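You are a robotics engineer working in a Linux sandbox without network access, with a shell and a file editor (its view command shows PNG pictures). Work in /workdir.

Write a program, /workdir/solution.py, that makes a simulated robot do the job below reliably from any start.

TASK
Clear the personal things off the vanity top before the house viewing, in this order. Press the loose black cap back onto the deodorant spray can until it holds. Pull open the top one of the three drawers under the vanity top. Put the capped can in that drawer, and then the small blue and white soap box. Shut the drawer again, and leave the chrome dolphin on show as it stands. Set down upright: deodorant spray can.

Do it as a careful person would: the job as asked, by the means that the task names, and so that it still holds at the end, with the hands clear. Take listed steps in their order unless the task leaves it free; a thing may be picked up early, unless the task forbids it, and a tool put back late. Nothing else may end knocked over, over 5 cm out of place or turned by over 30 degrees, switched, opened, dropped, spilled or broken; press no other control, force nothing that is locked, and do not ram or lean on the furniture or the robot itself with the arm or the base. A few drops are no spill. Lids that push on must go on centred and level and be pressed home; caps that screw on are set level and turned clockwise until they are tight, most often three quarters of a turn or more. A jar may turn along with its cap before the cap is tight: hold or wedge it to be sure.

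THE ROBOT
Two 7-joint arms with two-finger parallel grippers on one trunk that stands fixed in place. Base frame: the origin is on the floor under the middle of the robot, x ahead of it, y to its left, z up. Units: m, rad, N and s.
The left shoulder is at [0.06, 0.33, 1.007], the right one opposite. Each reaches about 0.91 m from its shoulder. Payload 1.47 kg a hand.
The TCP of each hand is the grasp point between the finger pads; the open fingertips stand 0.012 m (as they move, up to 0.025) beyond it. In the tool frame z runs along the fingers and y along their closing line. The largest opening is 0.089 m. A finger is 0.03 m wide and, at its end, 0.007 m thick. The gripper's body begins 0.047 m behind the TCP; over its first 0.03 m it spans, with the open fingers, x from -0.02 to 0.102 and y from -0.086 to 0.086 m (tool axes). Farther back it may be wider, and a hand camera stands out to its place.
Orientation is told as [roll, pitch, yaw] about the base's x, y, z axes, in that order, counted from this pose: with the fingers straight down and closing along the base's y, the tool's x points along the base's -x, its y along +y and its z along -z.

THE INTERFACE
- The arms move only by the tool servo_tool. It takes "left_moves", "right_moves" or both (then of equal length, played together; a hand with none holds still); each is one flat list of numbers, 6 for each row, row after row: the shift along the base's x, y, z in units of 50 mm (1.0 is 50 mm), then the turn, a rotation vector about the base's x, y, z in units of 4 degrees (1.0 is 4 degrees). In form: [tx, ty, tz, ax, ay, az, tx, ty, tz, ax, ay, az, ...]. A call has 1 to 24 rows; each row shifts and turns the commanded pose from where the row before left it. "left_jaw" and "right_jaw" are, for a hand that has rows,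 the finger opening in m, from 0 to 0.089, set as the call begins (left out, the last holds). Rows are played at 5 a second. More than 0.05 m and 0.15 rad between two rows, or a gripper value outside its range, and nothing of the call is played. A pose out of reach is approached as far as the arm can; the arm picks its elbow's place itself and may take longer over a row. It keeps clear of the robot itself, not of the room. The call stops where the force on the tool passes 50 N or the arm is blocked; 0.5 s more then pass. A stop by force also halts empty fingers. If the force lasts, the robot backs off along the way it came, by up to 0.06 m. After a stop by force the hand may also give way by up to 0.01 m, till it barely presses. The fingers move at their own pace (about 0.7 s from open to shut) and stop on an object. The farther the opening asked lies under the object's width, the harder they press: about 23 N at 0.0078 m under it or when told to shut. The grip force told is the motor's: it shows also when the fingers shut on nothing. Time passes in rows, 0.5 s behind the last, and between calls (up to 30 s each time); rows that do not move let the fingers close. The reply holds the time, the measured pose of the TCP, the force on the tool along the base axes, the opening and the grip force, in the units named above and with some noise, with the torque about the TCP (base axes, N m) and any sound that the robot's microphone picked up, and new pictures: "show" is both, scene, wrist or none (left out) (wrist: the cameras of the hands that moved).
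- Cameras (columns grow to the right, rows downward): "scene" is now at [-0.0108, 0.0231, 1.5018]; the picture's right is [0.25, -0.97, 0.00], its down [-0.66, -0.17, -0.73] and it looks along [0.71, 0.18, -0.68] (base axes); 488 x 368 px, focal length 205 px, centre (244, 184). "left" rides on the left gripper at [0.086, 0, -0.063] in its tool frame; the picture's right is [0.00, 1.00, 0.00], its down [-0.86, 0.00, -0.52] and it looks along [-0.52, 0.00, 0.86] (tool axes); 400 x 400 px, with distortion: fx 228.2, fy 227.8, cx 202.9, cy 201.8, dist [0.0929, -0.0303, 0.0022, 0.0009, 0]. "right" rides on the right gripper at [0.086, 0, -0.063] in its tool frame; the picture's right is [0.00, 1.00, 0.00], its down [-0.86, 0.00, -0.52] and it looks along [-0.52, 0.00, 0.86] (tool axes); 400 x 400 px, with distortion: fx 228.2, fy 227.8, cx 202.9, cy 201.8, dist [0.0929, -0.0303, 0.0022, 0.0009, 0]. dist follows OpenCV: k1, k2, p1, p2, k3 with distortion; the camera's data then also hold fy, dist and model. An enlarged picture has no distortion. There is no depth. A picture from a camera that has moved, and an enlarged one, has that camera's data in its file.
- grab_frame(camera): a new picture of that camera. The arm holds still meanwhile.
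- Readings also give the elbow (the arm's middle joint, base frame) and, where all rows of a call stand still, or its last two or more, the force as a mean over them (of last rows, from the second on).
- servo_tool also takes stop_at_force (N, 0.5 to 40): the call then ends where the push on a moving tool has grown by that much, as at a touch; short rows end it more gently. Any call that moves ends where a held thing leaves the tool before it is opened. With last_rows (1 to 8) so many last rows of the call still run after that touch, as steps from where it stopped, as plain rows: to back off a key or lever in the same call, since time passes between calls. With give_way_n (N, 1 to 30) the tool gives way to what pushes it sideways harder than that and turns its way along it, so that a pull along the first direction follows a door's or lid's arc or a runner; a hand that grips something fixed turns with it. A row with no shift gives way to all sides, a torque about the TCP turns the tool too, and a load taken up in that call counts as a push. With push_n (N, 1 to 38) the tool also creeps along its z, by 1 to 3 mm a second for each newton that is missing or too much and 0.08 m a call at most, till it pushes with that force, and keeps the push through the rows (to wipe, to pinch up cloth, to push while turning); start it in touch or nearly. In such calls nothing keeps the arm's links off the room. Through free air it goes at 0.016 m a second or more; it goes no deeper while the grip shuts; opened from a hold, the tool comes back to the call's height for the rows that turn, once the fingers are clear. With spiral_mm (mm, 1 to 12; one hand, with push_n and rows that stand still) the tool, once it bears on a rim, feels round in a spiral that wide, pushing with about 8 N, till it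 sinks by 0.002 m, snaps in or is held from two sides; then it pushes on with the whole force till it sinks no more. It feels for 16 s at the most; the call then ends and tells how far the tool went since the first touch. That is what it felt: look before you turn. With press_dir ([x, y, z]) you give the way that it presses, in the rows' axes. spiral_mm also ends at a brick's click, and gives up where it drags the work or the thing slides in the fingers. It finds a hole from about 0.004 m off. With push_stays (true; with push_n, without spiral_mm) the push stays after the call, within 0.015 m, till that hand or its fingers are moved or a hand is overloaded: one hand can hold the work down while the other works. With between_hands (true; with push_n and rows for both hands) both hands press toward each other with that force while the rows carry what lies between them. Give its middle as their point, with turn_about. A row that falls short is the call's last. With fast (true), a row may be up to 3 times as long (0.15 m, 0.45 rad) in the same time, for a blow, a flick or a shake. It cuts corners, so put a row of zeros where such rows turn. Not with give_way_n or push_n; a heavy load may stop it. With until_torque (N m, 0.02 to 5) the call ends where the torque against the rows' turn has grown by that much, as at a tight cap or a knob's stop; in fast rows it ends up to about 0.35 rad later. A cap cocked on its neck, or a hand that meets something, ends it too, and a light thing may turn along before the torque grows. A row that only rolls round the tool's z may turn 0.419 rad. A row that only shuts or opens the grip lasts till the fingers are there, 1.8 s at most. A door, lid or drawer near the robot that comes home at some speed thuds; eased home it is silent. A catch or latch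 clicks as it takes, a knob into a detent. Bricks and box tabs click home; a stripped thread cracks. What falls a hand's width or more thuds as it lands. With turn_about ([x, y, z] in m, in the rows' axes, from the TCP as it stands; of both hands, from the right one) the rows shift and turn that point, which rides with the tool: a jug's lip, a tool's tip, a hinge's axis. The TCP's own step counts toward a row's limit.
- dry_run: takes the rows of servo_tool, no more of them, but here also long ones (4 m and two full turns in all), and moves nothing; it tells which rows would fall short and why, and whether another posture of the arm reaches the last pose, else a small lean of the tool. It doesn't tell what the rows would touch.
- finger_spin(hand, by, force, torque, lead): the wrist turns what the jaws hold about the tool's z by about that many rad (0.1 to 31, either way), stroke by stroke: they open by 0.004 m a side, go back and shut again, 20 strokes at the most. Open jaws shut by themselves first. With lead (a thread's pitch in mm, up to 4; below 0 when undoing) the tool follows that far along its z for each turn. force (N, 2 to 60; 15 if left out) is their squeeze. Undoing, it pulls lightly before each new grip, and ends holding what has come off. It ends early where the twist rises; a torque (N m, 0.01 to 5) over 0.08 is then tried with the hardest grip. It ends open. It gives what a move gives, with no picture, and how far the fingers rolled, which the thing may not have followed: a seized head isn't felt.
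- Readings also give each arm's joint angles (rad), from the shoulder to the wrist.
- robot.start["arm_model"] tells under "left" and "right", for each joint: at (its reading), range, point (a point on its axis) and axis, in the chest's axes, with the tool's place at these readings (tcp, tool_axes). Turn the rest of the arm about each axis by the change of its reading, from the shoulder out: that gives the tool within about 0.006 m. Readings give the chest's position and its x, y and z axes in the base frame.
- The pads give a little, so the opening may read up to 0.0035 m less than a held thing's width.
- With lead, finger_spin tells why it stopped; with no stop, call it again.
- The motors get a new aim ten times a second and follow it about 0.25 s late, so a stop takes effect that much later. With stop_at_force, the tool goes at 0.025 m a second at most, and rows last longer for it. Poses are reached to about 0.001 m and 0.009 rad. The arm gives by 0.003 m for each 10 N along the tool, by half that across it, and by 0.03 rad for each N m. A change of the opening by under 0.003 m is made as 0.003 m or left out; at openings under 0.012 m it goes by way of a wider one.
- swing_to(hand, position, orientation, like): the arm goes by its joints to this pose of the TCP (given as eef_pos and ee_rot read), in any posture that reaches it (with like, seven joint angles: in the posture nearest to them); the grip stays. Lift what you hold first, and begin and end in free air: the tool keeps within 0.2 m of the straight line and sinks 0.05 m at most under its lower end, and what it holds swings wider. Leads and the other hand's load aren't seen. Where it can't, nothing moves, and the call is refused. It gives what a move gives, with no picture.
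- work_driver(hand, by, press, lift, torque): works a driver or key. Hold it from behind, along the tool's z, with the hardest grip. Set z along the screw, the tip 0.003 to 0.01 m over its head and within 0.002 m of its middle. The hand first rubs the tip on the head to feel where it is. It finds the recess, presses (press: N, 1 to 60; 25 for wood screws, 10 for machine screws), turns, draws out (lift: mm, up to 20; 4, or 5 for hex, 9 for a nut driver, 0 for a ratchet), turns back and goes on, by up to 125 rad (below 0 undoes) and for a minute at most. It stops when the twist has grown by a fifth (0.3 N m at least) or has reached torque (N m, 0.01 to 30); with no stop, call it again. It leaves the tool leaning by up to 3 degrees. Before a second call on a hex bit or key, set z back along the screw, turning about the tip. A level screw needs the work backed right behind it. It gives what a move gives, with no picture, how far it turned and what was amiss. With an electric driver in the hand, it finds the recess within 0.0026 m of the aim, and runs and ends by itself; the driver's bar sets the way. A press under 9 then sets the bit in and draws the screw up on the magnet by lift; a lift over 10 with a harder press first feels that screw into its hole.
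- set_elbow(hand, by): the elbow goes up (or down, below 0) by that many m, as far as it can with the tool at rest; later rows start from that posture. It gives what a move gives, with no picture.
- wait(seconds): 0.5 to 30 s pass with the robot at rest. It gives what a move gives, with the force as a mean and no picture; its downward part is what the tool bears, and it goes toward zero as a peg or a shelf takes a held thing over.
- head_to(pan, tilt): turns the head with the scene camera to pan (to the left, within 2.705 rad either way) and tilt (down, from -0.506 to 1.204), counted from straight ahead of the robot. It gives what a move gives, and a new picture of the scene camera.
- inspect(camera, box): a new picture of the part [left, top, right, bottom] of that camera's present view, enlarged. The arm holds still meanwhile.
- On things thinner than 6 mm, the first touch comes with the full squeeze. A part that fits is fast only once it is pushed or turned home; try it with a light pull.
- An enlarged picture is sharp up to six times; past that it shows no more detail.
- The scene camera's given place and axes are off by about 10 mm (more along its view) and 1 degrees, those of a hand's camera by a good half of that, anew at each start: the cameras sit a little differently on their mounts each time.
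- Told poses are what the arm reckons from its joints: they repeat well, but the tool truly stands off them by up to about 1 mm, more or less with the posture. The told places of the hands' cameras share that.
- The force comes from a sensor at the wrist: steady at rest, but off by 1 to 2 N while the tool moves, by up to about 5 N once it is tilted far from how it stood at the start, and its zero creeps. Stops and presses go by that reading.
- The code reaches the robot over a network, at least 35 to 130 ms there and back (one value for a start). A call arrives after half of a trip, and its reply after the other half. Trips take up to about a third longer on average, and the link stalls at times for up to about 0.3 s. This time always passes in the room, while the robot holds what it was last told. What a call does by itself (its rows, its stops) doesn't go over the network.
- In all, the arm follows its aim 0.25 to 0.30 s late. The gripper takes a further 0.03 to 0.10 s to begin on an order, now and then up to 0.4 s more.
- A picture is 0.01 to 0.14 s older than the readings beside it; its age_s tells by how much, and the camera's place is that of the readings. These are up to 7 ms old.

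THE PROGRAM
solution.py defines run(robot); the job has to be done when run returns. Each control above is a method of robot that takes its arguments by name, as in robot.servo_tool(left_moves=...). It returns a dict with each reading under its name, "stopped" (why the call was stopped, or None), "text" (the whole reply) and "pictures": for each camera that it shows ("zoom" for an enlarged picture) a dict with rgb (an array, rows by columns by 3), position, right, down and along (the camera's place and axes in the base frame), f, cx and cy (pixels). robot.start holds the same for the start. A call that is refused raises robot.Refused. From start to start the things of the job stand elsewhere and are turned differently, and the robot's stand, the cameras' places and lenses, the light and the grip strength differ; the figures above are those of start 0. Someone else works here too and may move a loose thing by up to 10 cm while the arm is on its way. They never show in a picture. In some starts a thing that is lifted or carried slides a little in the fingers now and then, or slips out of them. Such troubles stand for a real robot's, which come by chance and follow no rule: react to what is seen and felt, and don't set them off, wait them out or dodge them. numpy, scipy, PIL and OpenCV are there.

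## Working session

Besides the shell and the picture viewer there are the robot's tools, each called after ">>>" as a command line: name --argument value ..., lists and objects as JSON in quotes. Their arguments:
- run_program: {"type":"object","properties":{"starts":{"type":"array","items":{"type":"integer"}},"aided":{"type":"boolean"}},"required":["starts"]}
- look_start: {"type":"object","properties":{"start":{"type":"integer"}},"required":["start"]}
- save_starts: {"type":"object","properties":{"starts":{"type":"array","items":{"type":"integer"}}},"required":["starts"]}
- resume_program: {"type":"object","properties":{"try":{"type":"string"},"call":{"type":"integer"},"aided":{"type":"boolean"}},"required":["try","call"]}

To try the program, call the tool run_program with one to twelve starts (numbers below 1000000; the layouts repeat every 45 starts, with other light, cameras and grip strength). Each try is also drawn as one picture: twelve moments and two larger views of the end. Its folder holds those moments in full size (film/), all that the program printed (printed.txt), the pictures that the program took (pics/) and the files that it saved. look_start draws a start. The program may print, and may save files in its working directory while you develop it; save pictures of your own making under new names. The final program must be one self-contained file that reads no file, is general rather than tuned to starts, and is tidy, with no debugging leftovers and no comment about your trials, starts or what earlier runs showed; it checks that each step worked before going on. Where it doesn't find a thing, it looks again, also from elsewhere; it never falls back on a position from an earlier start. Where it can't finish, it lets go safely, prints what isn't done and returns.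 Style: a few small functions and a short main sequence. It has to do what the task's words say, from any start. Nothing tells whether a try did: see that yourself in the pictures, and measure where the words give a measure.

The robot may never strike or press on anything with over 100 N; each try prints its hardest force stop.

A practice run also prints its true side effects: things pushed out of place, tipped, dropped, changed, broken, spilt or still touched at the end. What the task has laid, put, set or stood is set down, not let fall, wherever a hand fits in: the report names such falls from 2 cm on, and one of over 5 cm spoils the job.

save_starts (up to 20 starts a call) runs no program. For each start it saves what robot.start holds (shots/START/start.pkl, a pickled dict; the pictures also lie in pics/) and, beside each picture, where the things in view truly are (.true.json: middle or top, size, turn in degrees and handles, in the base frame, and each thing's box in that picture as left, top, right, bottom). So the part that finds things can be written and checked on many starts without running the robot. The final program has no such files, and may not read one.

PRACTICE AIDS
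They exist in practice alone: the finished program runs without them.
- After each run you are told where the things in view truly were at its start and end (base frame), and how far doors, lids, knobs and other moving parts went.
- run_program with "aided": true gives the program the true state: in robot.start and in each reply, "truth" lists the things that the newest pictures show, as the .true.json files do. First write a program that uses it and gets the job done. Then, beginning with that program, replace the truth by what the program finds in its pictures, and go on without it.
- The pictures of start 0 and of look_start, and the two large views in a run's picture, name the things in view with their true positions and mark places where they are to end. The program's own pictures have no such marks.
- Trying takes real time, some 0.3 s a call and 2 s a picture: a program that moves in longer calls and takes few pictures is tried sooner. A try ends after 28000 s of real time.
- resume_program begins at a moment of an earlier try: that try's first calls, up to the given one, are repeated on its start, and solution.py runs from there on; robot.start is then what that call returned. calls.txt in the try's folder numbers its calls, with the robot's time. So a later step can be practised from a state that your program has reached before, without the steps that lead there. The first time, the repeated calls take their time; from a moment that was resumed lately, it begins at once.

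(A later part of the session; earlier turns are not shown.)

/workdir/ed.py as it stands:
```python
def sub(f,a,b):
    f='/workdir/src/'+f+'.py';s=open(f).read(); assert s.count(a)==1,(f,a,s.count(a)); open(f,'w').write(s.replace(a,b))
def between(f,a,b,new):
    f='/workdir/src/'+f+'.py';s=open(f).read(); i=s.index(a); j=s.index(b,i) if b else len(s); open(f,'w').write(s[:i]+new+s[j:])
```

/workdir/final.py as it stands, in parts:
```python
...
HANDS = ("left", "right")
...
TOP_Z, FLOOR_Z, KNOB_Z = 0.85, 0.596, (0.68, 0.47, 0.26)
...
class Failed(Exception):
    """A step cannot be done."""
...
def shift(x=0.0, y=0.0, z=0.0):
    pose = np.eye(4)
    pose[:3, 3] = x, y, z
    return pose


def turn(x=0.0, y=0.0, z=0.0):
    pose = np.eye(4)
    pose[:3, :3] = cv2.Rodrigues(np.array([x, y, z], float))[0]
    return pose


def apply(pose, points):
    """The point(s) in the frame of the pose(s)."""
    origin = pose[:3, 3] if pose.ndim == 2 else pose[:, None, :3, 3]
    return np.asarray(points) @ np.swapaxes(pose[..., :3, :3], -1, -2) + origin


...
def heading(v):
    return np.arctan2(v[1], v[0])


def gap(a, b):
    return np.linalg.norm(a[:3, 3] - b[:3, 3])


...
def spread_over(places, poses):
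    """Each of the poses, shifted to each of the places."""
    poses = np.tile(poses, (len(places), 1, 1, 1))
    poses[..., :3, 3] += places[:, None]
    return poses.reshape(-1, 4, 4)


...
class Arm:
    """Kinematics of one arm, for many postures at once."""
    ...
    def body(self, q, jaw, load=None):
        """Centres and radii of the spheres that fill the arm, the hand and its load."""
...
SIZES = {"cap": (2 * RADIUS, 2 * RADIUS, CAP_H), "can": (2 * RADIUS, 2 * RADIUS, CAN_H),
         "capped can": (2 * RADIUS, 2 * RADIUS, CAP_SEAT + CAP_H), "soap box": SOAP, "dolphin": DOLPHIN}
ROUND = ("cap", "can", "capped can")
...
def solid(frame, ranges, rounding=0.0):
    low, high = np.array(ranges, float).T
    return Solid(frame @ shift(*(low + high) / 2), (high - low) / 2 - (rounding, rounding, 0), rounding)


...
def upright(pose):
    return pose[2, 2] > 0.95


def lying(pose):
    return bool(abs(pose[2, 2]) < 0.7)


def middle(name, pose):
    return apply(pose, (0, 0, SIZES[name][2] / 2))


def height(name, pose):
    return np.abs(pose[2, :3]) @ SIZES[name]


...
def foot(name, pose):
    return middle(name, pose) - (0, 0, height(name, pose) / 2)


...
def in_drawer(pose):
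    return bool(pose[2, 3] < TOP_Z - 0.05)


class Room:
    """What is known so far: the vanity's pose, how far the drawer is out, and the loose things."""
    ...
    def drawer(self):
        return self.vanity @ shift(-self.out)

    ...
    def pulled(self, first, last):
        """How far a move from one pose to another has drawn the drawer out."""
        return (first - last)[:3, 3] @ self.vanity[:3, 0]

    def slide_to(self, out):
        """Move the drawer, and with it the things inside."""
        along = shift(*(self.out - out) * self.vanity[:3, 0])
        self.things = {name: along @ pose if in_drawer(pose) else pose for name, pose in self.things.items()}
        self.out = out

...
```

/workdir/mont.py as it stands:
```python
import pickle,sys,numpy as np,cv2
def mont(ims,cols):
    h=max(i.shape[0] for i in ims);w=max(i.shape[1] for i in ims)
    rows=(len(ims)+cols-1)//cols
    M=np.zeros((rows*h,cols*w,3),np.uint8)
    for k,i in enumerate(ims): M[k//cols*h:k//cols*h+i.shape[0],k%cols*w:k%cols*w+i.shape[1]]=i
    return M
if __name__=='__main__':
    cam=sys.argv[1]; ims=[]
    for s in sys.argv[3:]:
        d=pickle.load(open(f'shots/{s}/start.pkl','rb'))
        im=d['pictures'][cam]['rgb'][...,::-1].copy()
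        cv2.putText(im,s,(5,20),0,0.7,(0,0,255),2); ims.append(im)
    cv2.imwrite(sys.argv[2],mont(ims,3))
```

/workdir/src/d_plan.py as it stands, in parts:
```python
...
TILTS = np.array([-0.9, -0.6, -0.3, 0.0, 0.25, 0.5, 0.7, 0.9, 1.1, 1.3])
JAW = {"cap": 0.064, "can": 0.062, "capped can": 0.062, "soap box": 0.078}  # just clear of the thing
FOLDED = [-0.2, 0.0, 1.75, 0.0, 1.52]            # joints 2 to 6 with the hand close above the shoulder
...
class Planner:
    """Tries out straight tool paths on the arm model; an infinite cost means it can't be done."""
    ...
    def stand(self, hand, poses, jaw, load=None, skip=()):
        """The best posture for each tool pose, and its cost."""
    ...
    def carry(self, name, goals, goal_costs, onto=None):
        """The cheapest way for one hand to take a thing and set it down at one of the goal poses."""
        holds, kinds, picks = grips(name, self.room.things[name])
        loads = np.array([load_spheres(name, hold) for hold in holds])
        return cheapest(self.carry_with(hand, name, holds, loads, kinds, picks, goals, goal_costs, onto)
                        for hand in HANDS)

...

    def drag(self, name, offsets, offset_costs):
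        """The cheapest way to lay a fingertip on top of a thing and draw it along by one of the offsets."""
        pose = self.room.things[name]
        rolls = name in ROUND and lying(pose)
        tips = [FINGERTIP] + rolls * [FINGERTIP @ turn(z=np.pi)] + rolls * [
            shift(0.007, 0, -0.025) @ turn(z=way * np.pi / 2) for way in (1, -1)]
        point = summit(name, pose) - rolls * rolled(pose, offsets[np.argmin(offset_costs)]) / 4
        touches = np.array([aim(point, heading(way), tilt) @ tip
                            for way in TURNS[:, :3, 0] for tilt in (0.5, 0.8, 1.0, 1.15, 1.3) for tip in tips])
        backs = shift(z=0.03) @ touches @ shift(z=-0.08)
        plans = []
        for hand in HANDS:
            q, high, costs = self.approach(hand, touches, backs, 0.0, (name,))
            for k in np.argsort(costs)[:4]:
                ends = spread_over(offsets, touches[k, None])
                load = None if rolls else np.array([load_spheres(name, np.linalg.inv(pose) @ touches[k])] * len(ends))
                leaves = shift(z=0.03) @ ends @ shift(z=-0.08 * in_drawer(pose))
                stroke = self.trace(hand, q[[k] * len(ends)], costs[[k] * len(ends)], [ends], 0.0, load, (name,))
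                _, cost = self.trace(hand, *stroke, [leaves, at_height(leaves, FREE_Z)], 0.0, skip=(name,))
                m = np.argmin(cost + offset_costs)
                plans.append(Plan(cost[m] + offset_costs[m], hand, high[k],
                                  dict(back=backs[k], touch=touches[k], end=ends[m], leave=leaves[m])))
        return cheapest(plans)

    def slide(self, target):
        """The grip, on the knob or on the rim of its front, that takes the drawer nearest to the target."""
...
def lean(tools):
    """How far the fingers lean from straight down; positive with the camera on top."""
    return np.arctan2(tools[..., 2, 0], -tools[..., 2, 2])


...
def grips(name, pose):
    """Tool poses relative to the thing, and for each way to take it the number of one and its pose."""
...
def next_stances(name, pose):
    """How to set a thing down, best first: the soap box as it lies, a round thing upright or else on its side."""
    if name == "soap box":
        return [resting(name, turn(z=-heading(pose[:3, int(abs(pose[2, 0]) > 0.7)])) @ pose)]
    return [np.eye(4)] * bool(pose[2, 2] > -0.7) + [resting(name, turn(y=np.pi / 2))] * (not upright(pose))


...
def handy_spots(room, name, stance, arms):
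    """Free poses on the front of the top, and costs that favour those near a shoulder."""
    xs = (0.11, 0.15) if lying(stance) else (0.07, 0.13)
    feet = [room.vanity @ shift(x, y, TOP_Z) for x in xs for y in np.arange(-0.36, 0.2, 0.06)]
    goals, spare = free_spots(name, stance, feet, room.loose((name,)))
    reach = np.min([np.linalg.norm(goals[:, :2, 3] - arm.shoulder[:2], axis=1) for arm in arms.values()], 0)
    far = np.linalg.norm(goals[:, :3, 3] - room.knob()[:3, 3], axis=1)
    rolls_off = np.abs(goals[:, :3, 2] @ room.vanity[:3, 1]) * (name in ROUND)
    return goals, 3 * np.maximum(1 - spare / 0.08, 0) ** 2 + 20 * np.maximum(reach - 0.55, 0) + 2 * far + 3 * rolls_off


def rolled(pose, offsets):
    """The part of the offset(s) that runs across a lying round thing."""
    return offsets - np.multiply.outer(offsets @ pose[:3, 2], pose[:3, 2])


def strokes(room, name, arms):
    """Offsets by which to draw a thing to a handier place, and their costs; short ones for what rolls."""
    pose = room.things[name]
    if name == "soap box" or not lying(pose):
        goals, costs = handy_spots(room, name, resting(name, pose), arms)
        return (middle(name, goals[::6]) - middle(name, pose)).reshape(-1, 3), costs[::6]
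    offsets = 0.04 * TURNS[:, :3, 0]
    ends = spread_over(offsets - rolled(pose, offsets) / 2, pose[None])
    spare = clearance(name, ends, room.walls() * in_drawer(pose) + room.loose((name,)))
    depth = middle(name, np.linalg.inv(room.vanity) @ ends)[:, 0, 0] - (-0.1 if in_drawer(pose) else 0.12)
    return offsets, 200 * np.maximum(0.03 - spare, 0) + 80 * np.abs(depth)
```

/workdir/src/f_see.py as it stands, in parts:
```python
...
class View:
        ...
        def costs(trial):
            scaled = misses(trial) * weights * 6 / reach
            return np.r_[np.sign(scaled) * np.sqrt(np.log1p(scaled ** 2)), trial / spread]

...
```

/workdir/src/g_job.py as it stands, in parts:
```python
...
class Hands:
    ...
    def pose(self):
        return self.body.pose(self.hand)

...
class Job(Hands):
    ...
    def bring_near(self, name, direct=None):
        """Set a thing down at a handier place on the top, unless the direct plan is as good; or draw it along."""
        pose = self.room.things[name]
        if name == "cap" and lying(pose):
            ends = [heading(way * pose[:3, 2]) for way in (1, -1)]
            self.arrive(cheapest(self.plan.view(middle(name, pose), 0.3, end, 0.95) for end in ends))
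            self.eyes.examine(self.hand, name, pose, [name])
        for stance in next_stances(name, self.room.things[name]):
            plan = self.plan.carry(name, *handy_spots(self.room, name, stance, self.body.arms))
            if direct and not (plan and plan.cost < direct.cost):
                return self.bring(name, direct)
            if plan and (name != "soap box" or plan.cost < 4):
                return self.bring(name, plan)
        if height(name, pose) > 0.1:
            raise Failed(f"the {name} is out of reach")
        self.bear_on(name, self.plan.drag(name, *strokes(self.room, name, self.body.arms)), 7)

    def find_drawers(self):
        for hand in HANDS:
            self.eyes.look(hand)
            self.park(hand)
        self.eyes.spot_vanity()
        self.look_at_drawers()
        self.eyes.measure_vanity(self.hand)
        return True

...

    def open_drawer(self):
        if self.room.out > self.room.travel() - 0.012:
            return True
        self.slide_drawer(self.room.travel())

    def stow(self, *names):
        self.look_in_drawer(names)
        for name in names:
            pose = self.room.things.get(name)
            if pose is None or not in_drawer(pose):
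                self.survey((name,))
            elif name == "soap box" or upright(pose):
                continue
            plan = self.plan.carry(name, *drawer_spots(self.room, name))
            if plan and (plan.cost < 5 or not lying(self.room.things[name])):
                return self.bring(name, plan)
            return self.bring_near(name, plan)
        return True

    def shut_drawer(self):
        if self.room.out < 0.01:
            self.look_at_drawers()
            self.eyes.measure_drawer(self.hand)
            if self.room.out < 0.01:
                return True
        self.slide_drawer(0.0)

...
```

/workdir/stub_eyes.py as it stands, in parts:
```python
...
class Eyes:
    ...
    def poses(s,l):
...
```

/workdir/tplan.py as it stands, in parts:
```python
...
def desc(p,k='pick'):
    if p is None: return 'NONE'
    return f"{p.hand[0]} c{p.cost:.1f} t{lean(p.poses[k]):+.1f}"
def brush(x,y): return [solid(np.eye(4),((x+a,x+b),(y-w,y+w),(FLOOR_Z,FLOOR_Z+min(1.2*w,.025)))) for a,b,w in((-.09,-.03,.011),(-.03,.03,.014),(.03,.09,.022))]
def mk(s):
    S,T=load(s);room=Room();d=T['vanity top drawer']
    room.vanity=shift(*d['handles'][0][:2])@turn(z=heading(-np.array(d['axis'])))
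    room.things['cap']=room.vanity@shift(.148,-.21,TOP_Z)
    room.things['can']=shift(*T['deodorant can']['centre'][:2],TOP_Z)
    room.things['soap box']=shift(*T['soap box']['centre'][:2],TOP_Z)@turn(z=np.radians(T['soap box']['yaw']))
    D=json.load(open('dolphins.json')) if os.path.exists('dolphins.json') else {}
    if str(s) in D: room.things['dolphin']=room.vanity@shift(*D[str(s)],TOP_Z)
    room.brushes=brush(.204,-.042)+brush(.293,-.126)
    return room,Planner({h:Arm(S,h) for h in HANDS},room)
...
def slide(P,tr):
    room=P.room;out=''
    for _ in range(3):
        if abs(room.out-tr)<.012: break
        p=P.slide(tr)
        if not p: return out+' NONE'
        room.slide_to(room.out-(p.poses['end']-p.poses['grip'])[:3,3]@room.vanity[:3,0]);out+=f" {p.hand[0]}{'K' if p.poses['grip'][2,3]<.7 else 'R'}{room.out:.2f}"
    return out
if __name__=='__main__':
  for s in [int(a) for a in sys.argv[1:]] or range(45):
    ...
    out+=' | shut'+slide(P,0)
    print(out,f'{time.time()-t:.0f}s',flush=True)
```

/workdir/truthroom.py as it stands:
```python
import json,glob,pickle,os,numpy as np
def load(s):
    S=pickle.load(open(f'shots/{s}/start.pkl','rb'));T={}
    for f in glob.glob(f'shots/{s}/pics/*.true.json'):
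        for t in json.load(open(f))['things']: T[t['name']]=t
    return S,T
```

```bash
cd /workdir && export OMP_NUM_THREADS=1 OPENBLAS_NUM_THREADS=1 && python - <<'E'
from ed import *
sub('c_room','''    return apply(pose, (0, 0, SIZES[name][2] / 2))
''','''    return pose[..., :3, 3] + pose[..., :3, 2] * SIZES[name][2] / 2
''')
sub('d_plan','(middle(name, goals[::6]) - middle(name, pose)).reshape(-1, 3), costs[::6]','middle(name, goals[::6]) - middle(name, pose), costs[::6]')
sub('d_plan','@ ends)[:, 0, 0]','@ ends)[:, 0]')
E
(python tplan.py $(seq 0 2 44) > /tmp/p0.txt & python tplan.py $(seq 1 2 44) > /tmp/p1.txt; wait); sort -n /tmp/p0.txt /tmp/p1.txt | cut -c1-260
```

```text
 0 vr c0.0 t+0.6 | cap r c1.0 t+0.9 | open 0.275 rK0.28 | capp r c2.3 t+0.7 [ 0.12  -0.105  0.596] | soap NONE (drag l c3.2 t+0.8 [-0.15  0.1 ]) | soap l c1.9 t+0.5 [0.14  0.045 0.596] | shut rK0.00 10s
 1 vr c0.0 t+0.6 | cap NONE (move l c4.1 t+0.5) | cap r c1.4 t+1.1 | open 0.275 rK0.28 | capp l c2.0 t+0.5 [ 0.12  -0.105  0.596] | soap l c2.1 t+0.7 [0.16  0.075 0.596] | shut rK0.00 15s
 2 vr c0.0 t+0.6 | cap r c1.0 t+0.7 | open 0.275 lK0.24 lR0.28 | capp r c2.0 t+0.5 [ 0.12  -0.105  0.596] | soap NONE (drag l c2.2 t+0.8 [-0.22  0.17]) | soap l c1.3 t-0.0 [0.2   0.075 0.596] | shut lR0.12 rK0.00 23s
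 3 vr c0.0 t+0.6 | cap r c0.7 t+0.2 | open 0.275 lK0.24 lR0.28 | capp r c2.0 t+0.5 [ 0.12  -0.105  0.596] | soap NONE (drag l c2.2 t+1.1 [-0.26 -0.32]) | soap r c1.3 t-0.0 [0.16  0.075 0.596] | shut lR0.12 rK0.00 26s
 4 vr c0.0 t+0.6 | cap l c0.8 t+0.7 | open 0.275 rK0.18 lR0.28 | capp l c2.2 t+0.5 [ 0.12  -0.105  0.596] | soap l c1.3 t-0.0 [0.16  0.075 0.596] | shut lR0.12 rK0.00 20s
 5 vr c0.0 t+0.6 | cap r c1.1 t-0.3 | open 0.275 rK0.18 lR0.28 | capp l c2.0 t+0.5 [ 0.12  -0.105  0.596] | soap l c1.5 t+0.2 [0.18  0.045 0.596] | shut lR0.12 rK0.00 22s
 6 vr c0.0 t+0.6 | cap l c0.9 t+0.9 | open 0.275 lK0.24 lR0.28 | capp l c2.1 t+0.7 [ 0.12  -0.105  0.596] | soap l c1.7 t+0.5 [0.16  0.075 0.596] | shut lR0.12 rK0.00 16s
 7 vr c0.0 t+0.6 | cap l c1.0 t+0.9 | open 0.275 lK0.24 lR0.28 | capp l c2.1 t+0.7 [ 0.12  -0.105  0.596] | soap r c3.5 t+0.7 [0.2   0.045 0.596] | shut lR0.12 rK0.00 11s
 8 vr c0.0 t+0.6 | cap l c1.3 t+1.1 | open 0.275 lK0.28 | capp r c2.6 t+0.9 [ 0.14  -0.105  0.596] | soap l c1.9 t+0.5 [0.14  0.045 0.596] | shut lK0.00 8s
 9 vr c0.0 t+0.6 | cap r c0.8 t+0.2 | open 0.275 rK0.18 lR0.28 | capp r c2.0 t+0.5 [ 0.12  -0.105  0.596] | soap l c1.9 t+0.5 [0.14  0.045 0.596] | shut lR0.12 rK0.00 19s
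10 vr c0.0 t+0.6 | cap l c0.9 t+0.7 | open 0.275 rK0.18 lR0.28 | capp l c2.2 t+0.7 [ 0.12  -0.105  0.596] | soap r c1.3 t+0.2 [0.18  0.075 0.596] | shut lR0.12 rK0.00 24s
11 vr c0.0 t+0.6 | cap r c0.8 t+0.5 | open 0.275 lK0.24 lR0.28 | capp r c2.2 t+0.5 [ 0.14  -0.105  0.596] | soap NONE (drag r c2.2 t+1.1 [-0.17  0.15]) | soap l c1.3 t-0.0 [0.18  0.075 0.596] | shut lR0.12 rK0.00 19s
12 vr c0.0 t+0.6 | cap l c0.8 t+0.7 | open 0.275 rK0.18 lR0.28 | capp l c2.2 t+0.7 [ 0.12  -0.105  0.596] | soap l c1.6 t+0.5 [0.18  0.075 0.596] | shut lR0.12 rK0.00 13s
13 vr c0.0 t+0.6 | cap r c1.1 t+1.1 | open 0.275 lK0.28 | capp l c1.9 t+0.5 [ 0.12  -0.105  0.596] | soap l c1.3 t-0.0 [0.16  0.075 0.596] | shut lK0.00 19s
14 vr c0.0 t+0.6 | cap r c0.9 t+0.2 | open 0.205 rK0.20 | capp r c3.6 t+1.1 [ 0.14  -0.105  0.596] | soap r c9.5 t+0.5 [0.14  0.045 0.626] | shut lK-0.00 5s
15 vr c0.0 t+0.6 | cap r c0.7 t+0.2 | open 0.275 rK0.18 lR0.28 | capp l c2.0 t+0.5 [ 0.12  -0.105  0.596] | soap l c2.2 t+0.5 [0.16  0.075 0.596] | shut lR0.12 rK0.00 19s
16 vr c0.0 t+0.6 | cap l c0.9 t+0.9 | open 0.275 lK0.24 lR0.28 | capp l c2.4 t+0.7 [ 0.12  -0.105  0.596] | soap l c2.2 t+0.7 [0.16  0.075 0.596] | shut lR0.12 rK0.00 9s
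17 vr c0.0 t+0.6 | cap r c0.9 t+0.2 | open 0.275 rK0.18 lR0.28 | capp l c2.0 t+0.5 [ 0.12  -0.105  0.596] | soap l c3.6 t+0.7 [0.14  0.045 0.596] | shut lR0.12 rK0.00 15s
18 vr c0.0 t+0.6 | cap r c0.9 t+0.7 | open 0.275 lK0.24 lR0.28 | capp r c2.1 t+0.5 [ 0.12  -0.105  0.596] | soap l c1.5 t+0.5 [0.18  0.075 0.596] | shut lR0.12 rK0.00 11s
19 vr c0.0 t+0.6 | cap r c0.7 t+0.2 | open 0.275 rK0.18 lR0.28 | capp l c2.0 t+0.5 [ 0.12  -0.105  0.596] | soap l c1.3 t-0.0 [0.18  0.075 0.596] | shut lR0.12 rK0.00 24s
20 vr c0.0 t+0.6 | cap l c1.0 t+0.7 | open 0.275 rK0.18 rR0.28 | capp l c2.0 t+0.5 [ 0.12  -0.105  0.596] | soap r c1.3 t-0.0 [0.18  0.075 0.596] | shut lR0.12 rK0.00 18s
21 vr c0.0 t+0.6 | cap r c0.7 t+0.2 | open 0.275 lK0.24 lR0.28 | capp l c2.0 t+0.5 [ 0.12  -0.105  0.596] | soap l c3.1 t+0.7 [0.16  0.045 0.596] | shut lR0.12 rK0.00 15s
22 vr c0.0 t+0.6 | cap r c1.5 t+1.1 | open 0.275 rK0.18 lR0.28 | capp r c2.7 t+0.9 [ 0.14  -0.105  0.596] | soap NONE (drag l c1.3 t+1.0 [-0.28 -0.27]) | soap r c1.3 t-0.0 [0.18  0.075 0.596] | shut lR0.12 rK0.00 12s
23 vr c0.0 t+0.6 | cap l c0.9 t+0.9 | open 0.275 lK0.24 lR0.28 | capp l c2.2 t+0.7 [ 0.12  -0.105  0.596] | soap l c1.8 t+0.5 [0.16  0.075 0.596] | shut lR0.12 rK0.00 10s
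24 vr c0.0 t+0.6 | cap l c1.3 t+0.9 | open 0.275 rK0.18 lR0.28 | capp r c2.0 t+0.5 [ 0.12  -0.105  0.596] | soap l c1.5 t+0.5 [0.18  0.075 0.596] | shut lR0.12 rK0.00 19s
25 vr c0.0 t+0.6 | cap r c0.7 t+0.2 | open 0.275 lK0.24 lR0.28 | capp l c2.0 t+0.5 [ 0.12  -0.105  0.596] | soap NONE (drag l c2.2 t+1.0 [-0.24 -0.36]) | soap r c1.3 t-0.0 [0.16  0.075 0.596] | shut lR0.12 rK0.00 21s
26 vr c0.0 t+0.6 | cap r c0.8 t+0.5 | open 0.275 lK0.24 lR0.28 | capp l c2.0 t+0.5 [ 0.12  -0.105  0.596] | soap NONE (drag l c2.2 t+1.0 [-0.24  0.07]) | soap l c1.3 t-0.0 [0.18  0.075 0.596] | shut lR0.12 rK0.00 20s
27 vr c0.0 t+0.6 | cap r c0.8 t+0.5 | open 0.275 rK0.28 | capp r c2.0 t+0.5 [ 0.12  -0.105  0.596] | soap NONE (drag l c3.2 t+0.8 [-0.19  0.13]) | soap l c1.4 t+0.5 [0.16  0.075 0.596] | shut rK0.00 13s
28 vr c0.1 t+0.5 | cap r c0.9 t+0.5 | open 0.155 lK0.15 | capp r c8.7 t-0.3 [0.1   0.135 0.596] | soap NONE (move r c2.0 t+0.5) | soap NONE | shut lK0.00 4s
29 vr c0.0 t+0.6 | cap r c2.6 t+1.1 | open 0.275 lK0.24 lR0.28 | capp r c2.0 t+0.5 [ 0.12  -0.105  0.596] | soap r c1.4 t+0.2 [0.16  0.075 0.596] | shut lR0.12 rK0.00 15s
30 vr c0.0 t+0.6 | cap l c0.9 t+0.9 | open 0.275 lK0.14 rR0.28 | capp r c2.0 t+0.5 [ 0.12  -0.105  0.596] | soap r c2.6 t+0.7 [0.2   0.045 0.596] | shut rR0.12 rK-0.00 13s
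31 vr c0.0 t+0.6 | cap r c0.7 t+0.2 | open 0.275 rK0.18 lR0.28 | capp l c2.0 t+0.5 [ 0.12  -0.105  0.596] | soap l c7.3 t+0.9 [0.16  0.075 0.626] | shut lR0.12 rK0.00 14s
32 vr c0.0 t+0.6 | cap r c1.0 t+0.7 | open 0.275 rK0.18 lR0.28 | capp l c2.0 t+0.5 [ 0.12  -0.105  0.596] | soap r c1.9 t+0.5 [0.2   0.075 0.596] | shut lR0.12 rK0.00 16s
33 vr c0.0 t+0.6 | cap r c0.8 t+0.5 | open 0.275 lK0.24 lR0.28 | capp l c2.0 t+0.5 [ 0.12  -0.105  0.596] | soap r c7.8 t+0.9 [0.16  0.045 0.626] | shut lR0.12 rK0.00 15s
34 vr c0.0 t+0.6 | cap r c0.8 t+0.5 | open 0.275 rK0.28 | capp r c2.0 t+0.5 [ 0.12  -0.105  0.596] | soap NONE (drag l c3.2 t+0.8 [-0.04  0.07]) | soap NONE | shut rK0.00 10s
35 vr c0.0 t+0.6 | cap r c0.8 t+0.5 | open 0.275 lK0.24 lR0.28 | capp l c2.0 t+0.5 [ 0.12  -0.105  0.596] | soap NONE (drag r c2.2 t+0.8 [-0.17 -0.32]) | soap r c1.3 t-0.0 [0.16  0.075 0.596] | shut lR0.12 rK0.00 22s
36 vr c0.0 t+0.6 | cap r c0.8 t+0.5 | open 0.275 lK0.24 lR0.28 | capp l c2.0 t+0.5 [ 0.12  -0.105  0.596] | soap l c1.3 t-0.0 [0.18  0.075 0.596] | shut lR0.12 rK0.00 16s
37 vr c0.0 t+0.6 | cap r c0.8 t+0.7 | open 0.275 rK0.28 | capp r c2.1 t+0.5 [ 0.12  -0.105  0.596] | soap NONE (drag r c3.2 t+1.1 [-0.16  0.19]) | soap l c1.4 t+0.5 [0.16  0.075 0.596] | shut rK0.00 15s
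38 vr c0.0 t+0.6 | cap r c0.9 t+0.7 | open 0.275 lK0.24 lR0.28 | capp r c2.0 t+0.5 [ 0.12  -0.105  0.596] | soap r c2.2 t+0.5 [0.2   0.045 0.596] | shut lR0.12 rK0.00 15s
39 vr c0.0 t+0.6 | cap r c0.9 t+0.7 | open 0.275 rK0.18 lR0.28 | capp r c2.1 t+0.5 [ 0.12  -0.105  0.596] | soap l c1.6 t+0.2 [0.18  0.045 0.596] | shut lR0.12 rK0.00 10s
40 vr c0.0 t+0.6 | cap r c0.8 t+0.5 | open 0.275 rK0.28 | capp r c2.0 t+0.5 [ 0.12  -0.105  0.596] | soap NONE (drag r c3.2 t+1.0 [-0.15 -0.38]) | soap r c1.4 t+0.2 [0.16  0.075 0.596] | shut rK0.00 16s
41 vr c0.0 t+0.6 | cap r c0.8 t+0.5 | open 0.275 lK0.24 lR0.28 | capp l c2.0 t+0.5 [ 0.12  -0.105  0.596] | soap l c1.4 t+0.5 [0.18  0.075 0.596] | shut lR0.12 rK0.00 15s
42 vr c0.0 t+0.6 | cap l c0.8 t+0.7 | open 0.275 lK0.28 | capp l c2.3 t+0.5 [ 0.12  -0.105  0.596] | soap l c1.4 t+0.2 [0.18  0.075 0.596] | shut lK0.00 11s
43 vr c0.0 t+0.6 | cap r c0.8 t+0.7 | open 0.275 rK0.28 | capp l c2.0 t+0.5 [ 0.12  -0.105  0.596] | soap l c1.8 t+0.5 [0.16  0.075 0.596] | shut rK0.00 10s
44 vr c0.0 t+0.6 | cap r c0.8 t+0.2 | open 0.255 rK0.26 | capp r c2.7 t-0.6 [ 0.12  -0.105  0.596] | soap r c1.7 t+0.2 [0.16  0.075 0.596] | shut rK0.00 8s
```

```bash
cd /workdir && export OMP_NUM_THREADS=1 OPENBLAS_NUM_THREADS=1 && python - <<'E'
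from ed import *
between('g_job','''        for stance in next_stances(name, self.room.things[name]):''','''    def find_drawers''','''        for stance in next_stances(name, self.room.things[name]):
            plan = self.plan.carry(name, *handy_spots(self.room, name, stance, self.body.arms))
            if direct and not (plan and plan.cost < direct.cost and gap(plan.poses["goal"], pose) > 0.03):
                return self.bring(name, direct)
            if plan and (name != "soap box" or plan.cost < 4):
                return self.bring(name, plan)
        if height(name, pose) > 0.1:
            raise Failed(f"the {name} is out of reach")
        self.bear_on(name, self.plan.drag(name, *strokes(self.room, name, self.body.arms)), 7)

''')
sub('g_job','''            if plan and (plan.cost < 5 or not lying(self.room.things[name])):
''','''            if plan and (plan.cost < 5 or name in ROUND and upright(self.room.things[name])):
''')
E
cat > tjob.py <<'E'
import sys,time,types
from dev import *
from truthroom import *
def desc(p,k='pick'):
    if p is None: return 'NONE'
    return f"{p.hand[0]} c{p.cost:.1f} t{lean(p.poses[k]):+.1f}"
def brush(x,y,a=0): return [solid(shift(x,y)@turn(z=a),((u,v),(-w,w),(FLOOR_Z,FLOOR_Z+min(1.2*w,.025)))) for u,v,w in((-.09,-.03,.011),(-.03,.03,.014),(.03,.09,.022))]
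class Sim(Job):
    def __init__(s,k):
        S,T=load(k);room=s.room=Room();d=T['vanity top drawer'];s.out=f'{k:2d}'
        room.vanity=shift(*d['handles'][0][:2])@turn(z=heading(-np.array(d['axis'])))
        room.things['cap']=room.vanity@shift(.148,-.21,TOP_Z)
        room.things['can']=shift(*T['deodorant can']['centre'][:2],TOP_Z)
        room.things['soap box']=shift(*T['soap box']['centre'][:2],TOP_Z)@turn(z=np.radians(T['soap box']['yaw']))
        D=json.load(open('dolphins.json')) if os.path.exists('dolphins.json') else {}
        room.things['dolphin']=room.vanity@shift(*D.get(str(k),(.243,-.45)),TOP_Z)
        room.brushes=brush(.204,-.042)+brush(.293,-.126)
        s.body=types.SimpleNamespace(arms={h:Arm(S,h) for h in HANDS},robot=types.SimpleNamespace(Refused=KeyError),heard='');s.plan=Planner(s.body.arms,room)
        s.eyes=types.SimpleNamespace(examine=lambda *a:0,measure_drawer=lambda *a:0);s.hand='right';s.pose=lambda:np.eye(4)
    def survey(s,*a):pass
    look_in_drawer=look_at_drawers=rise=back_out=arrive=release=move=survey
    def where(s,n,p): return str(foot(n,np.linalg.inv(s.room.drawer() if in_drawer(p) else s.room.vanity)@p).round(3).tolist()).replace(' ','')
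    def take(s,n,p):
        if not p: s.out+=' | take NONE';raise Failed('x')
        s.out+=f' | {n} '+desc(p)
    def set_on(s,*a):pass
    def press(s,*a): s.body.heard='snap'
    def bring(s,n,p):
        s.take(n,p);s.room.things[n]=g=p.poses['goal'];s.out+=f"{lean(p.poses['place']):+.1f} {'IN' if in_drawer(g) else 'top'}{'-lying' if lying(g) else ''}"+s.where(n,g)
    def bear_on(s,n,p,f):
        if not p: s.out+=' | drag NONE';raise Failed('x')
        pose=s.room.things[n];o=(p.poses['end']-p.poses['touch'])[:3,3]
        if n in ROUND and lying(pose): o=o-rolled(pose,o)/2
        s.room.things[n]=shift(*o)@pose;s.out+=' | drag '+desc(p,'touch')+s.where(n,pose)+'>'+s.where(n,s.room.things[n])
    def slide_drawer(s,tr):
        room=s.room;p=s.plan.slide(tr)
        if not p: s.out+=' slide NONE';raise Failed('x')
        room.slide_to(room.out-room.pulled(p.poses['end'],p.poses['grip']));s.out+=f" {p.hand[0]}{'K' if p.poses['grip'][2,3]<.7 else 'R'}{room.out:.2f}"
    def do(s,*steps):
        for st in steps:
            for _ in range(8):
                try:
                    if getattr(s,st[0])(*st[1:]): break
                except Failed as e: s.out+=' FAIL '+str(e);return False
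            else: s.out+=' LOOP';return False
        return True
ALL=[('cap_can',),('open_drawer',),('stow','capped can'),('stow','capped can','soap box'),('shut_drawer',)]
if __name__=='__main__':
  for k in [int(a) for a in sys.argv[1:]] or range(45):
    t=time.time();s=Sim(k);s.do(*ALL);print(s.out,f'{time.time()-t:.0f}s',flush=True)
E
python tjob.py 34 31 33 14 28 1 & python tjob.py 0 2 3 11 17 44; wait
```

```text
 0 | cap r c1.0 t+0.9 rK0.28 | capped can r c2.3 t+0.7+0.7 IN[0.12,-0.105,0.596] | drag l c3.2 t+0.8[0.219,0.076,0.85]>[0.07,0.18,0.85] | soap box l c1.9 t+0.5+0.5 IN[0.14,0.045,0.596] rK0.00 8s
 2 | cap r c1.0 t+0.7 lK0.24 lR0.28 | capped can r c2.0 t+0.5+0.5 IN[0.12,-0.105,0.596] | drag l c2.2 t+0.8[0.293,0.01,0.85]>[0.07,0.18,0.85] | soap box l c1.3 t-0.0-0.0 IN[0.2,0.075,0.596] lR0.12 rK0.00 17s
34 | cap r c0.8 t+0.5 rK0.28 | capped can r c2.0 t+0.5+0.5 IN[0.12,-0.105,0.596] | drag l c3.2 t+0.8[0.112,0.107,0.85]>[0.07,0.18,0.85] | drag r c3.2 t+1.0[0.07,0.18,0.85]>[0.07,0.18,0.85] | drag r c3.2 t+1.0[0.07,0.18,0.85]>[0.07,0.18,0.85] | drag r c3.2 t+1.0[0.07,0.18,0.85]>[0.07,0.18,0.85] | drag r c3.2 t+1.0[0.07,0.18,0.85]>[0.07,0.18,0.85] | drag r c3.2 t+1.0[0.07,0.18,0.85]>[0.07,0.18,0.85] | drag r c3.2 t+1.0[0.07,0.18,0.85]>[0.07,0.18,0.85] | drag r c3.2 t+1.0[0.07,0.18,0.85]>[0.07,0.18,0.85] LOOP 28s
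 3 | cap r c0.7 t+0.2 lK0.24 lR0.28 | capped can r c2.0 t+0.5+0.5 IN[0.12,-0.105,0.596] | drag l c2.2 t+1.1[0.325,0.02,0.85]>[0.07,-0.3,0.85] | soap box r c1.3 t-0.0-0.0 IN[0.16,0.075,0.596] lR0.12 rK0.00 20s
31 | cap r c0.7 t+0.2 rK0.18 lR0.28 | capped can l c2.0 t+0.5+0.5 IN[0.12,-0.105,0.596] | soap box l c2.6 t+0.9+0.9 top[0.07,-0.3,0.85] | soap box r c1.3 t+0.2+0.2 IN[0.18,0.075,0.596] lR0.12 rK0.00 21s
11 | cap r c0.8 t+0.5 lK0.24 lR0.28 | capped can r c2.2 t+0.5+0.5 IN[0.14,-0.105,0.596] | drag r c2.2 t+1.1[0.24,0.032,0.85]>[0.07,0.18,0.85] | soap box l c1.3 t-0.0-0.0 IN[0.18,0.075,0.596] lR0.12 rK0.00 15s
33 | cap r c0.8 t+0.5 lK0.24 lR0.28 | capped can l c2.0 t+0.5+0.5 IN[0.12,-0.105,0.596] | soap box r c3.4 t+0.9+0.9 top[0.07,0.18,0.85] | soap box l c1.3 t-0.0-0.0 IN[0.18,0.075,0.596] lR0.12 rK0.00 21s
17 | cap r c0.9 t+0.2 rK0.18 lR0.28 | capped can l c2.0 t+0.5+0.5 IN[0.12,-0.105,0.596] | soap box l c3.6 t+0.7+0.7 IN[0.14,0.045,0.596] lR0.12 rK0.00 13s
44 | cap r c0.8 t+0.2 rK0.26 | capped can r c2.7 t-0.6-0.6 IN[0.12,-0.105,0.596] | soap box r c1.7 t+0.2+0.2 IN[0.16,0.075,0.596] rK0.00 7s
14 | cap r c0.9 t+0.2 rK0.20 | capped can r c3.6 t+1.1+1.1 IN[0.14,-0.105,0.596] | soap box r c2.0 t+0.2+0.2 top[0.07,0.06,0.85] | soap box r c7.6 t-0.0-0.0 IN[0.14,0.075,0.626] lK-0.00 11s
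28 | cap r c0.9 t+0.5 lK0.15 | capped can r c8.7 t-0.3-0.3 IN[0.1,0.135,0.596] | soap box r c2.0 t+0.5+0.5 top[0.07,0.06,0.85] | soap box r c1.7 t+0.2+0.2 top[0.07,0.06,0.85] | soap box r c1.7 t+0.2+0.2 top[0.07,0.06,0.85] | soap box r c1.7 t+0.2+0.2 top[0.07,0.06,0.85] | soap box r c1.7 t+0.2+0.2 top[0.07,0.06,0.85] | soap box r c1.7 t+0.2+0.2 top[0.07,0.06,0.85] | soap box r c1.7 t+0.2+0.2 top[0.07,0.06,0.85] | soap box r c1.7 t+0.2+0.2 top[0.07,0.06,0.85] LOOP 43s
 1 | can l c4.1 t+0.5+0.5 top[0.07,0.18,0.85] | cap r c1.4 t+1.1 rK0.28 | capped can l c2.0 t+0.5+0.5 IN[0.12,-0.105,0.596] | soap box l c2.1 t+0.7+0.7 IN[0.16,0.075,0.596] rK0.00 12s
```

```bash
cd /workdir && export OMP_NUM_THREADS=1 OPENBLAS_NUM_THREADS=1 && cat > t9.py <<'E'
from tjob import *
for k in range(45):
    s=Sim(k);r=s.room;I=np.linalg.inv(r.vanity)
    print(k,[apply(I,a.shoulder).round(2).tolist() for a in s.body.arms.values()],'soap',(I@r.things['soap box'])[:2,3].round(2),round(np.degrees(heading((I@r.things['soap box'])[:3,0]))),'can',(I@r.things['can'])[:2,3].round(2))
s=Sim(34);s.do(*ALL[:3]);n='soap box';room=s.room
p=s.plan.carry(n,*handy_spots(room,n,np.eye(4),s.body.arms));print(desc(p))
o,c=strokes(room,n,s.body.arms)
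for i in np.argsort(c)[::4][:10]: print(s.where(n,shift(*o[i])@room.things[n]),c[i].round(2))
E
python t9.py
```

```text
0 [[-0.57, 0.27, 1.01], [-0.57, -0.39, 1.01]] soap [0.22 0.08] 96 can [ 0.21 -0.1 ]
1 [[-0.57, 0.27, 1.01], [-0.57, -0.39, 1.01]] soap [0.16 0.09] -139 can [ 0.03 -0.16]
2 [[-0.52, 0.27, 1.01], [-0.52, -0.39, 1.01]] soap [0.29 0.01] -134 can [ 0.15 -0.3 ]
3 [[-0.52, 0.32, 1.01], [-0.52, -0.34, 1.01]] soap [0.33 0.02] 88 can [ 0.09 -0.1 ]
4 [[-0.47, 0.27, 1.01], [-0.47, -0.39, 1.01]] soap [0.06 0.05] -15 can [0.28 0.04]
5 [[-0.47, 0.32, 1.01], [-0.47, -0.34, 1.01]] soap [0.11 0.13] 110 can [ 0.1  -0.08]
6 [[-0.52, 0.27, 1.01], [-0.52, -0.39, 1.01]] soap [0.19 0.16] 151 can [ 0.21 -0.05]
7 [[-0.52, 0.27, 1.01], [-0.52, -0.39, 1.01]] soap [ 0.26 -0.11] 163 can [0.24 0.06]
8 [[-0.21, 0.53, 1.01], [-0.67, 0.06, 1.01]] soap [0.26 0.01] 71 can [ 0.12 -0.29]
9 [[-0.47, 0.32, 1.01], [-0.47, -0.34, 1.01]] soap [0.15 0.  ] 97 can [ 0.03 -0.29]
10 [[-0.47, 0.32, 1.01], [-0.47, -0.34, 1.01]] soap [ 0.05 -0.1 ] -61 can [0.27 0.05]
11 [[-0.52, 0.27, 1.01], [-0.52, -0.39, 1.01]] soap [0.24 0.03] -89 can [ 0.16 -0.31]
12 [[-0.47, 0.27, 1.01], [-0.47, -0.39, 1.01]] soap [0.3 0.1] 179 can [ 0.27 -0.01]
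13 [[-0.21, 0.53, 1.01], [-0.67, 0.06, 1.01]] soap [0.19 0.13] 0 can [ 0.08 -0.09]
14 [[-0.77, 0.22, 1.01], [-0.31, -0.25, 1.01]] soap [0.28 0.05] -98 can [0.2  0.08]
15 [[-0.47, 0.27, 1.01], [-0.47, -0.39, 1.01]] soap [ 0.27 -0.03] 134 can [ 0.05 -0.14]
16 [[-0.52, 0.27, 1.01], [-0.52, -0.39, 1.01]] soap [0.21 0.12] -133 can [ 0.27 -0.01]
17 [[-0.47, 0.27, 1.01], [-0.47, -0.39, 1.01]] soap [0.31 0.  ] -54 can [ 0.11 -0.13]
18 [[-0.52, 0.32, 1.01], [-0.52, -0.34, 1.01]] soap [0.19 0.16] 21 can [ 0.22 -0.15]
19 [[-0.47, 0.27, 1.01], [-0.47, -0.39, 1.01]] soap [0.08 0.13] 82 can [ 0.08 -0.03]
20 [[-0.47, 0.32, 1.01], [-0.47, -0.34, 1.01]] soap [ 0.07 -0.15] 85 can [0.22 0.14]
21 [[-0.52, 0.27, 1.01], [-0.52, -0.39, 1.01]] soap [ 0.22 -0.02] -60 can [ 0.05 -0.02]
22 [[-0.47, 0.32, 1.01], [-0.47, -0.34, 1.01]] soap [0.35 0.03] 50 can [ 0.38 -0.17]
23 [[-0.52, 0.27, 1.01], [-0.52, -0.39, 1.01]] soap [0.21 0.16] -140 can [ 0.23 -0.04]
24 [[-0.47, 0.27, 1.01], [-0.47, -0.39, 1.01]] soap [ 0.15 -0.01] 169 can [ 0.12 -0.28]
25 [[-0.52, 0.32, 1.01], [-0.52, -0.34, 1.01]] soap [0.31 0.06] 117 can [ 0.05 -0.02]
26 [[-0.52, 0.27, 1.01], [-0.52, -0.39, 1.01]] soap [0.31 0.11] 87 can [ 0.12 -0.07]
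27 [[-0.57, 0.27, 1.01], [-0.57, -0.39, 1.01]] soap [0.26 0.05] 65 can [ 0.11 -0.12]
28 [[-0.77, 0.27, 1.01], [-0.31, -0.2, 1.01]] soap [0.31 0.15] 168 can [ 0.3  -0.05]
29 [[-0.52, 0.32, 1.01], [-0.52, -0.34, 1.01]] soap [ 0.08 -0.05] 76 can [ 0.06 -0.19]
30 [[-0.42, 0.27, 1.01], [-0.42, -0.39, 1.01]] soap [ 0.34 -0.1 ] 176 can [ 0.2  -0.28]
31 [[-0.47, 0.27, 1.01], [-0.47, -0.39, 1.01]] soap [0.34 0.11] -150 can [ 0.11 -0.06]
32 [[-0.47, 0.27, 1.01], [-0.47, -0.39, 1.01]] soap [ 0.21 -0.09] 27 can [0.1  0.18]
33 [[-0.52, 0.27, 1.01], [-0.52, -0.39, 1.01]] soap [ 0.26 -0.06] 55 can [0.04 0.08]
34 [[-0.57, 0.27, 1.01], [-0.57, -0.39, 1.01]] soap [0.11 0.11] -98 can [ 0.14 -0.33]
35 [[-0.52, 0.32, 1.01], [-0.52, -0.34, 1.01]] soap [0.24 0.02] -87 can [0.12 0.04]
36 [[-0.52, 0.27, 1.01], [-0.52, -0.39, 1.01]] soap [0.03 0.18] -78 can [ 0.16 -0.06]
37 [[-0.57, 0.27, 1.01], [-0.57, -0.39, 1.01]] soap [ 0.23 -0.01] 35 can [ 0.15 -0.1 ]
38 [[-0.52, 0.32, 1.01], [-0.52, -0.34, 1.01]] soap [0.08 0.13] -103 can [ 0.04 -0.17]
39 [[-0.47, 0.27, 1.01], [-0.47, -0.39, 1.01]] soap [0.15 0.18] -19 can [ 0.25 -0.22]
40 [[-0.57, 0.32, 1.01], [-0.57, -0.34, 1.01]] soap [0.22 0.08] 55 can [ 0.05 -0.12]
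41 [[-0.52, 0.27, 1.01], [-0.52, -0.39, 1.01]] soap [0.14 0.1 ] 25 can [ 0.12 -0.04]
42 [[-0.21, 0.43, 1.01], [-0.67, -0.04, 1.01]] soap [0.11 0.02] -85 can [ 0.31 -0.17]
43 [[-0.57, 0.27, 1.01], [-0.57, -0.39, 1.01]] soap [0.22 0.18] -28 can [ 0.13 -0.  ]
44 [[-0.82, 0.22, 1.01], [-0.36, -0.25, 1.01]] soap [ 0.28 -0.17] -51 can [ 0.27 -0.07]
r c5.7 t+1.1
[0.07,0.18,0.85] 2.81
[0.07,-0.36,0.85] 2.94
[0.07,-0.3,0.85] 2.95
[0.07,0.12,0.85] 2.99
[0.07,-0.24,0.85] 3.1
[0.07,0.06,0.85] 3.29
[0.07,-0.18,0.85] 3.36
[0.07,0.0,0.85] 3.7
[0.07,-0.12,0.85] 3.74
[0.13,0.18,0.85] 4.1
```

```bash
cd /workdir && export OMP_NUM_THREADS=1 OPENBLAS_NUM_THREADS=1 && python - <<'E'
from ed import *
sub('d_plan','''    def drag(self, name, offsets, offset_costs):''','''    def awkwardness(self, name, poses):
        """Roughly what it costs to take a box from above at each of the poses."""
        holds, _, picks = grips(name, self.room.things[name])
        picks = (poses[None] @ holds[np.abs(lean(picks) - 0.3) < 0.45, None]).reshape(-1, 4, 4)
        costs = [self.stand(hand, picks, JAW[name], skip=(name,))[1].reshape(-1, len(poses)) for hand in HANDS]
        return np.minimum(np.min(costs, (0, 1)), 4)

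    def drag(self, name, offsets, offset_costs):''')
sub('d_plan','''        rolls = name in ROUND and lying(pose)
''','''        rolls = name in ROUND and lying(pose)
        if name not in ROUND:
            offset_costs = offset_costs + self.awkwardness(name, spread_over(offsets, pose[None]))
''')
sub('d_plan','''else (0.07, 0.13)''','''else (0.06, 0.12)''')
sub('d_plan','''    return goals, 3 * np.maximum(1 - spare / 0.08, 0) ** 2 + 20 * np.maximum(reach - 0.55, 0) + 2 * far + 3 * rolls_off
''','''    costs = 3 * np.maximum(1 - spare / 0.08, 0) ** 2 + 20 * np.maximum(reach - 0.55, 0) + 2 * far + 3 * rolls_off
    return goals, costs - costs.min()
''')
sub('g_job','''            if plan and (name != "soap box" or plan.cost < 4):''','''            if plan and (name != "soap box" or plan.cost < 3.5):''')
E
(python tjob.py $(seq 0 2 44) > /tmp/p0.txt & python tjob.py $(seq 1 2 44) > /tmp/p1.txt; wait); sort -n /tmp/p0.txt /tmp/p1.txt | grep -E "drag|top|FAIL|LOOP" | sed 's/.*capped can//;s/,0.85//g' | cut -c1-260;  sort -n /tmp/p0.txt /tmp/p1.txt | grep -E "drag|top|FAIL|LOOP" | cut -c1-3 | tr '\n' ' '
```

```text
 r c2.3 t+0.7+0.7 IN[0.12,-0.105,0.596] | drag l c0.6 t+0.8[0.219,0.076]>[0.06,0.18] | soap box l c1.8 t+0.5+0.5 IN[0.14,0.045,0.596] rK0.00 9s
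 l c2.0 t+0.5+0.5 IN[0.12,-0.105,0.596] | soap box l c2.1 t+0.7+0.7 IN[0.16,0.075,0.596] rK0.00 14s
 r c2.0 t+0.5+0.5 IN[0.12,-0.105,0.596] | drag l c0.6 t+1.0[0.293,0.01]>[0.06,0.18] | soap box l c1.3 t-0.0-0.0 IN[0.2,0.075,0.596] lR0.12 rK0.00 21s
 r c2.0 t+0.5+0.5 IN[0.12,-0.105,0.596] | drag l c0.6 t+1.1[0.325,0.02]>[0.06,-0.3] | soap box r c1.3 t+0.2+0.2 IN[0.16,0.075,0.596] lR0.12 rK0.00 23s
 r c2.2 t+0.5+0.5 IN[0.14,-0.105,0.596] | drag r c0.6 t+1.1[0.24,0.032]>[0.06,0.18] | soap box l c1.3 t-0.0-0.0 IN[0.18,0.075,0.596] lR0.12 rK0.00 18s
 r c3.6 t+1.1+1.1 IN[0.14,-0.105,0.596] | soap box r c1.3 t+0.2+0.2 top[0.06,0.06] | soap box r c7.6 t-0.0-0.0 IN[0.14,0.075,0.626] lK-0.00 15s
 r c2.7 t+0.9+0.9 IN[0.14,-0.105,0.596] | drag r c0.6 t+1.1[0.354,0.035]>[0.06,0.18] | soap box l c1.3 t-0.0-0.0 IN[0.2,0.075,0.596] lR0.12 rK0.00 17s
 l c2.0 t+0.5+0.5 IN[0.12,-0.105,0.596] | drag l c0.6 t+1.0[0.306,0.059]>[0.06,-0.3] | soap box r c1.3 t-0.0-0.0 IN[0.16,0.075,0.596] lR0.12 rK0.00 25s
 l c2.0 t+0.5+0.5 IN[0.12,-0.105,0.596] | drag l c0.6 t+1.0[0.306,0.113]>[0.06,0.18] | soap box l c1.3 t-0.0-0.0 IN[0.18,0.075,0.596] lR0.12 rK0.00 24s
 r c2.0 t+0.5+0.5 IN[0.12,-0.105,0.596] | drag l c0.6 t+0.8[0.259,0.047]>[0.06,0.18] | soap box l c1.4 t+0.5+0.5 IN[0.16,0.075,0.596] rK0.00 18s
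 r c8.7 t-0.3-0.3 IN[0.1,0.135,0.596] | soap box r c1.5 t+0.5+0.5 top[0.06,0.06] | soap box r c1.1 t+0.2+0.2 top[0.06,0.06] | soap box r c1.1 t+0.2+0.2 top[0.06,0.06] | soap box r c1.1 t+0.2+0.2 top[0.06,0.06] | soap box r c1.1 t+0.2+0.2 top[0.06,0.06] | soap 
 l c2.0 t+0.5+0.5 IN[0.12,-0.105,0.596] | soap box l c1.8 t+0.9+0.9 top[0.06,-0.3] | soap box r c1.3 t+0.2+0.2 IN[0.18,0.075,0.596] lR0.12 rK0.00 23s
 l c2.0 t+0.5+0.5 IN[0.12,-0.105,0.596] | soap box r c1.6 t+0.9+0.9 top[0.06,0.18] | soap box l c1.3 t-0.0-0.0 IN[0.18,0.075,0.596] lR0.12 rK0.00 27s
 r c2.0 t+0.5+0.5 IN[0.12,-0.105,0.596] | soap box r c2.9 t+1.1+1.1 top[0.06,0.18] | soap box r c8.0 t+0.9+0.9 IN[0.16,0.045,0.626] rK0.00 10s
 l c2.0 t+0.5+0.5 IN[0.12,-0.105,0.596] | drag r c0.6 t+0.8[0.24,0.02]>[0.06,-0.3] | soap box r c1.3 t-0.0-0.0 IN[0.16,0.075,0.596] lR0.12 rK0.00 25s
 r c2.1 t+0.5+0.5 IN[0.12,-0.105,0.596] | soap box r c2.0 t+1.1+1.1 top[0.06,0.18] | soap box l c1.4 t+0.5+0.5 IN[0.16,0.075,0.596] rK0.00 15s
 r c2.0 t+0.5+0.5 IN[0.12,-0.105,0.596] | drag r c0.6 t+1.0[0.216,0.082]>[0.06,-0.3] | soap box r c1.4 t+0.2+0.2 IN[0.16,0.075,0.596] rK0.00 16s
 0   1   2   3  11  14  22  25  26  27  28  31  33  34  35  37  40  
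```

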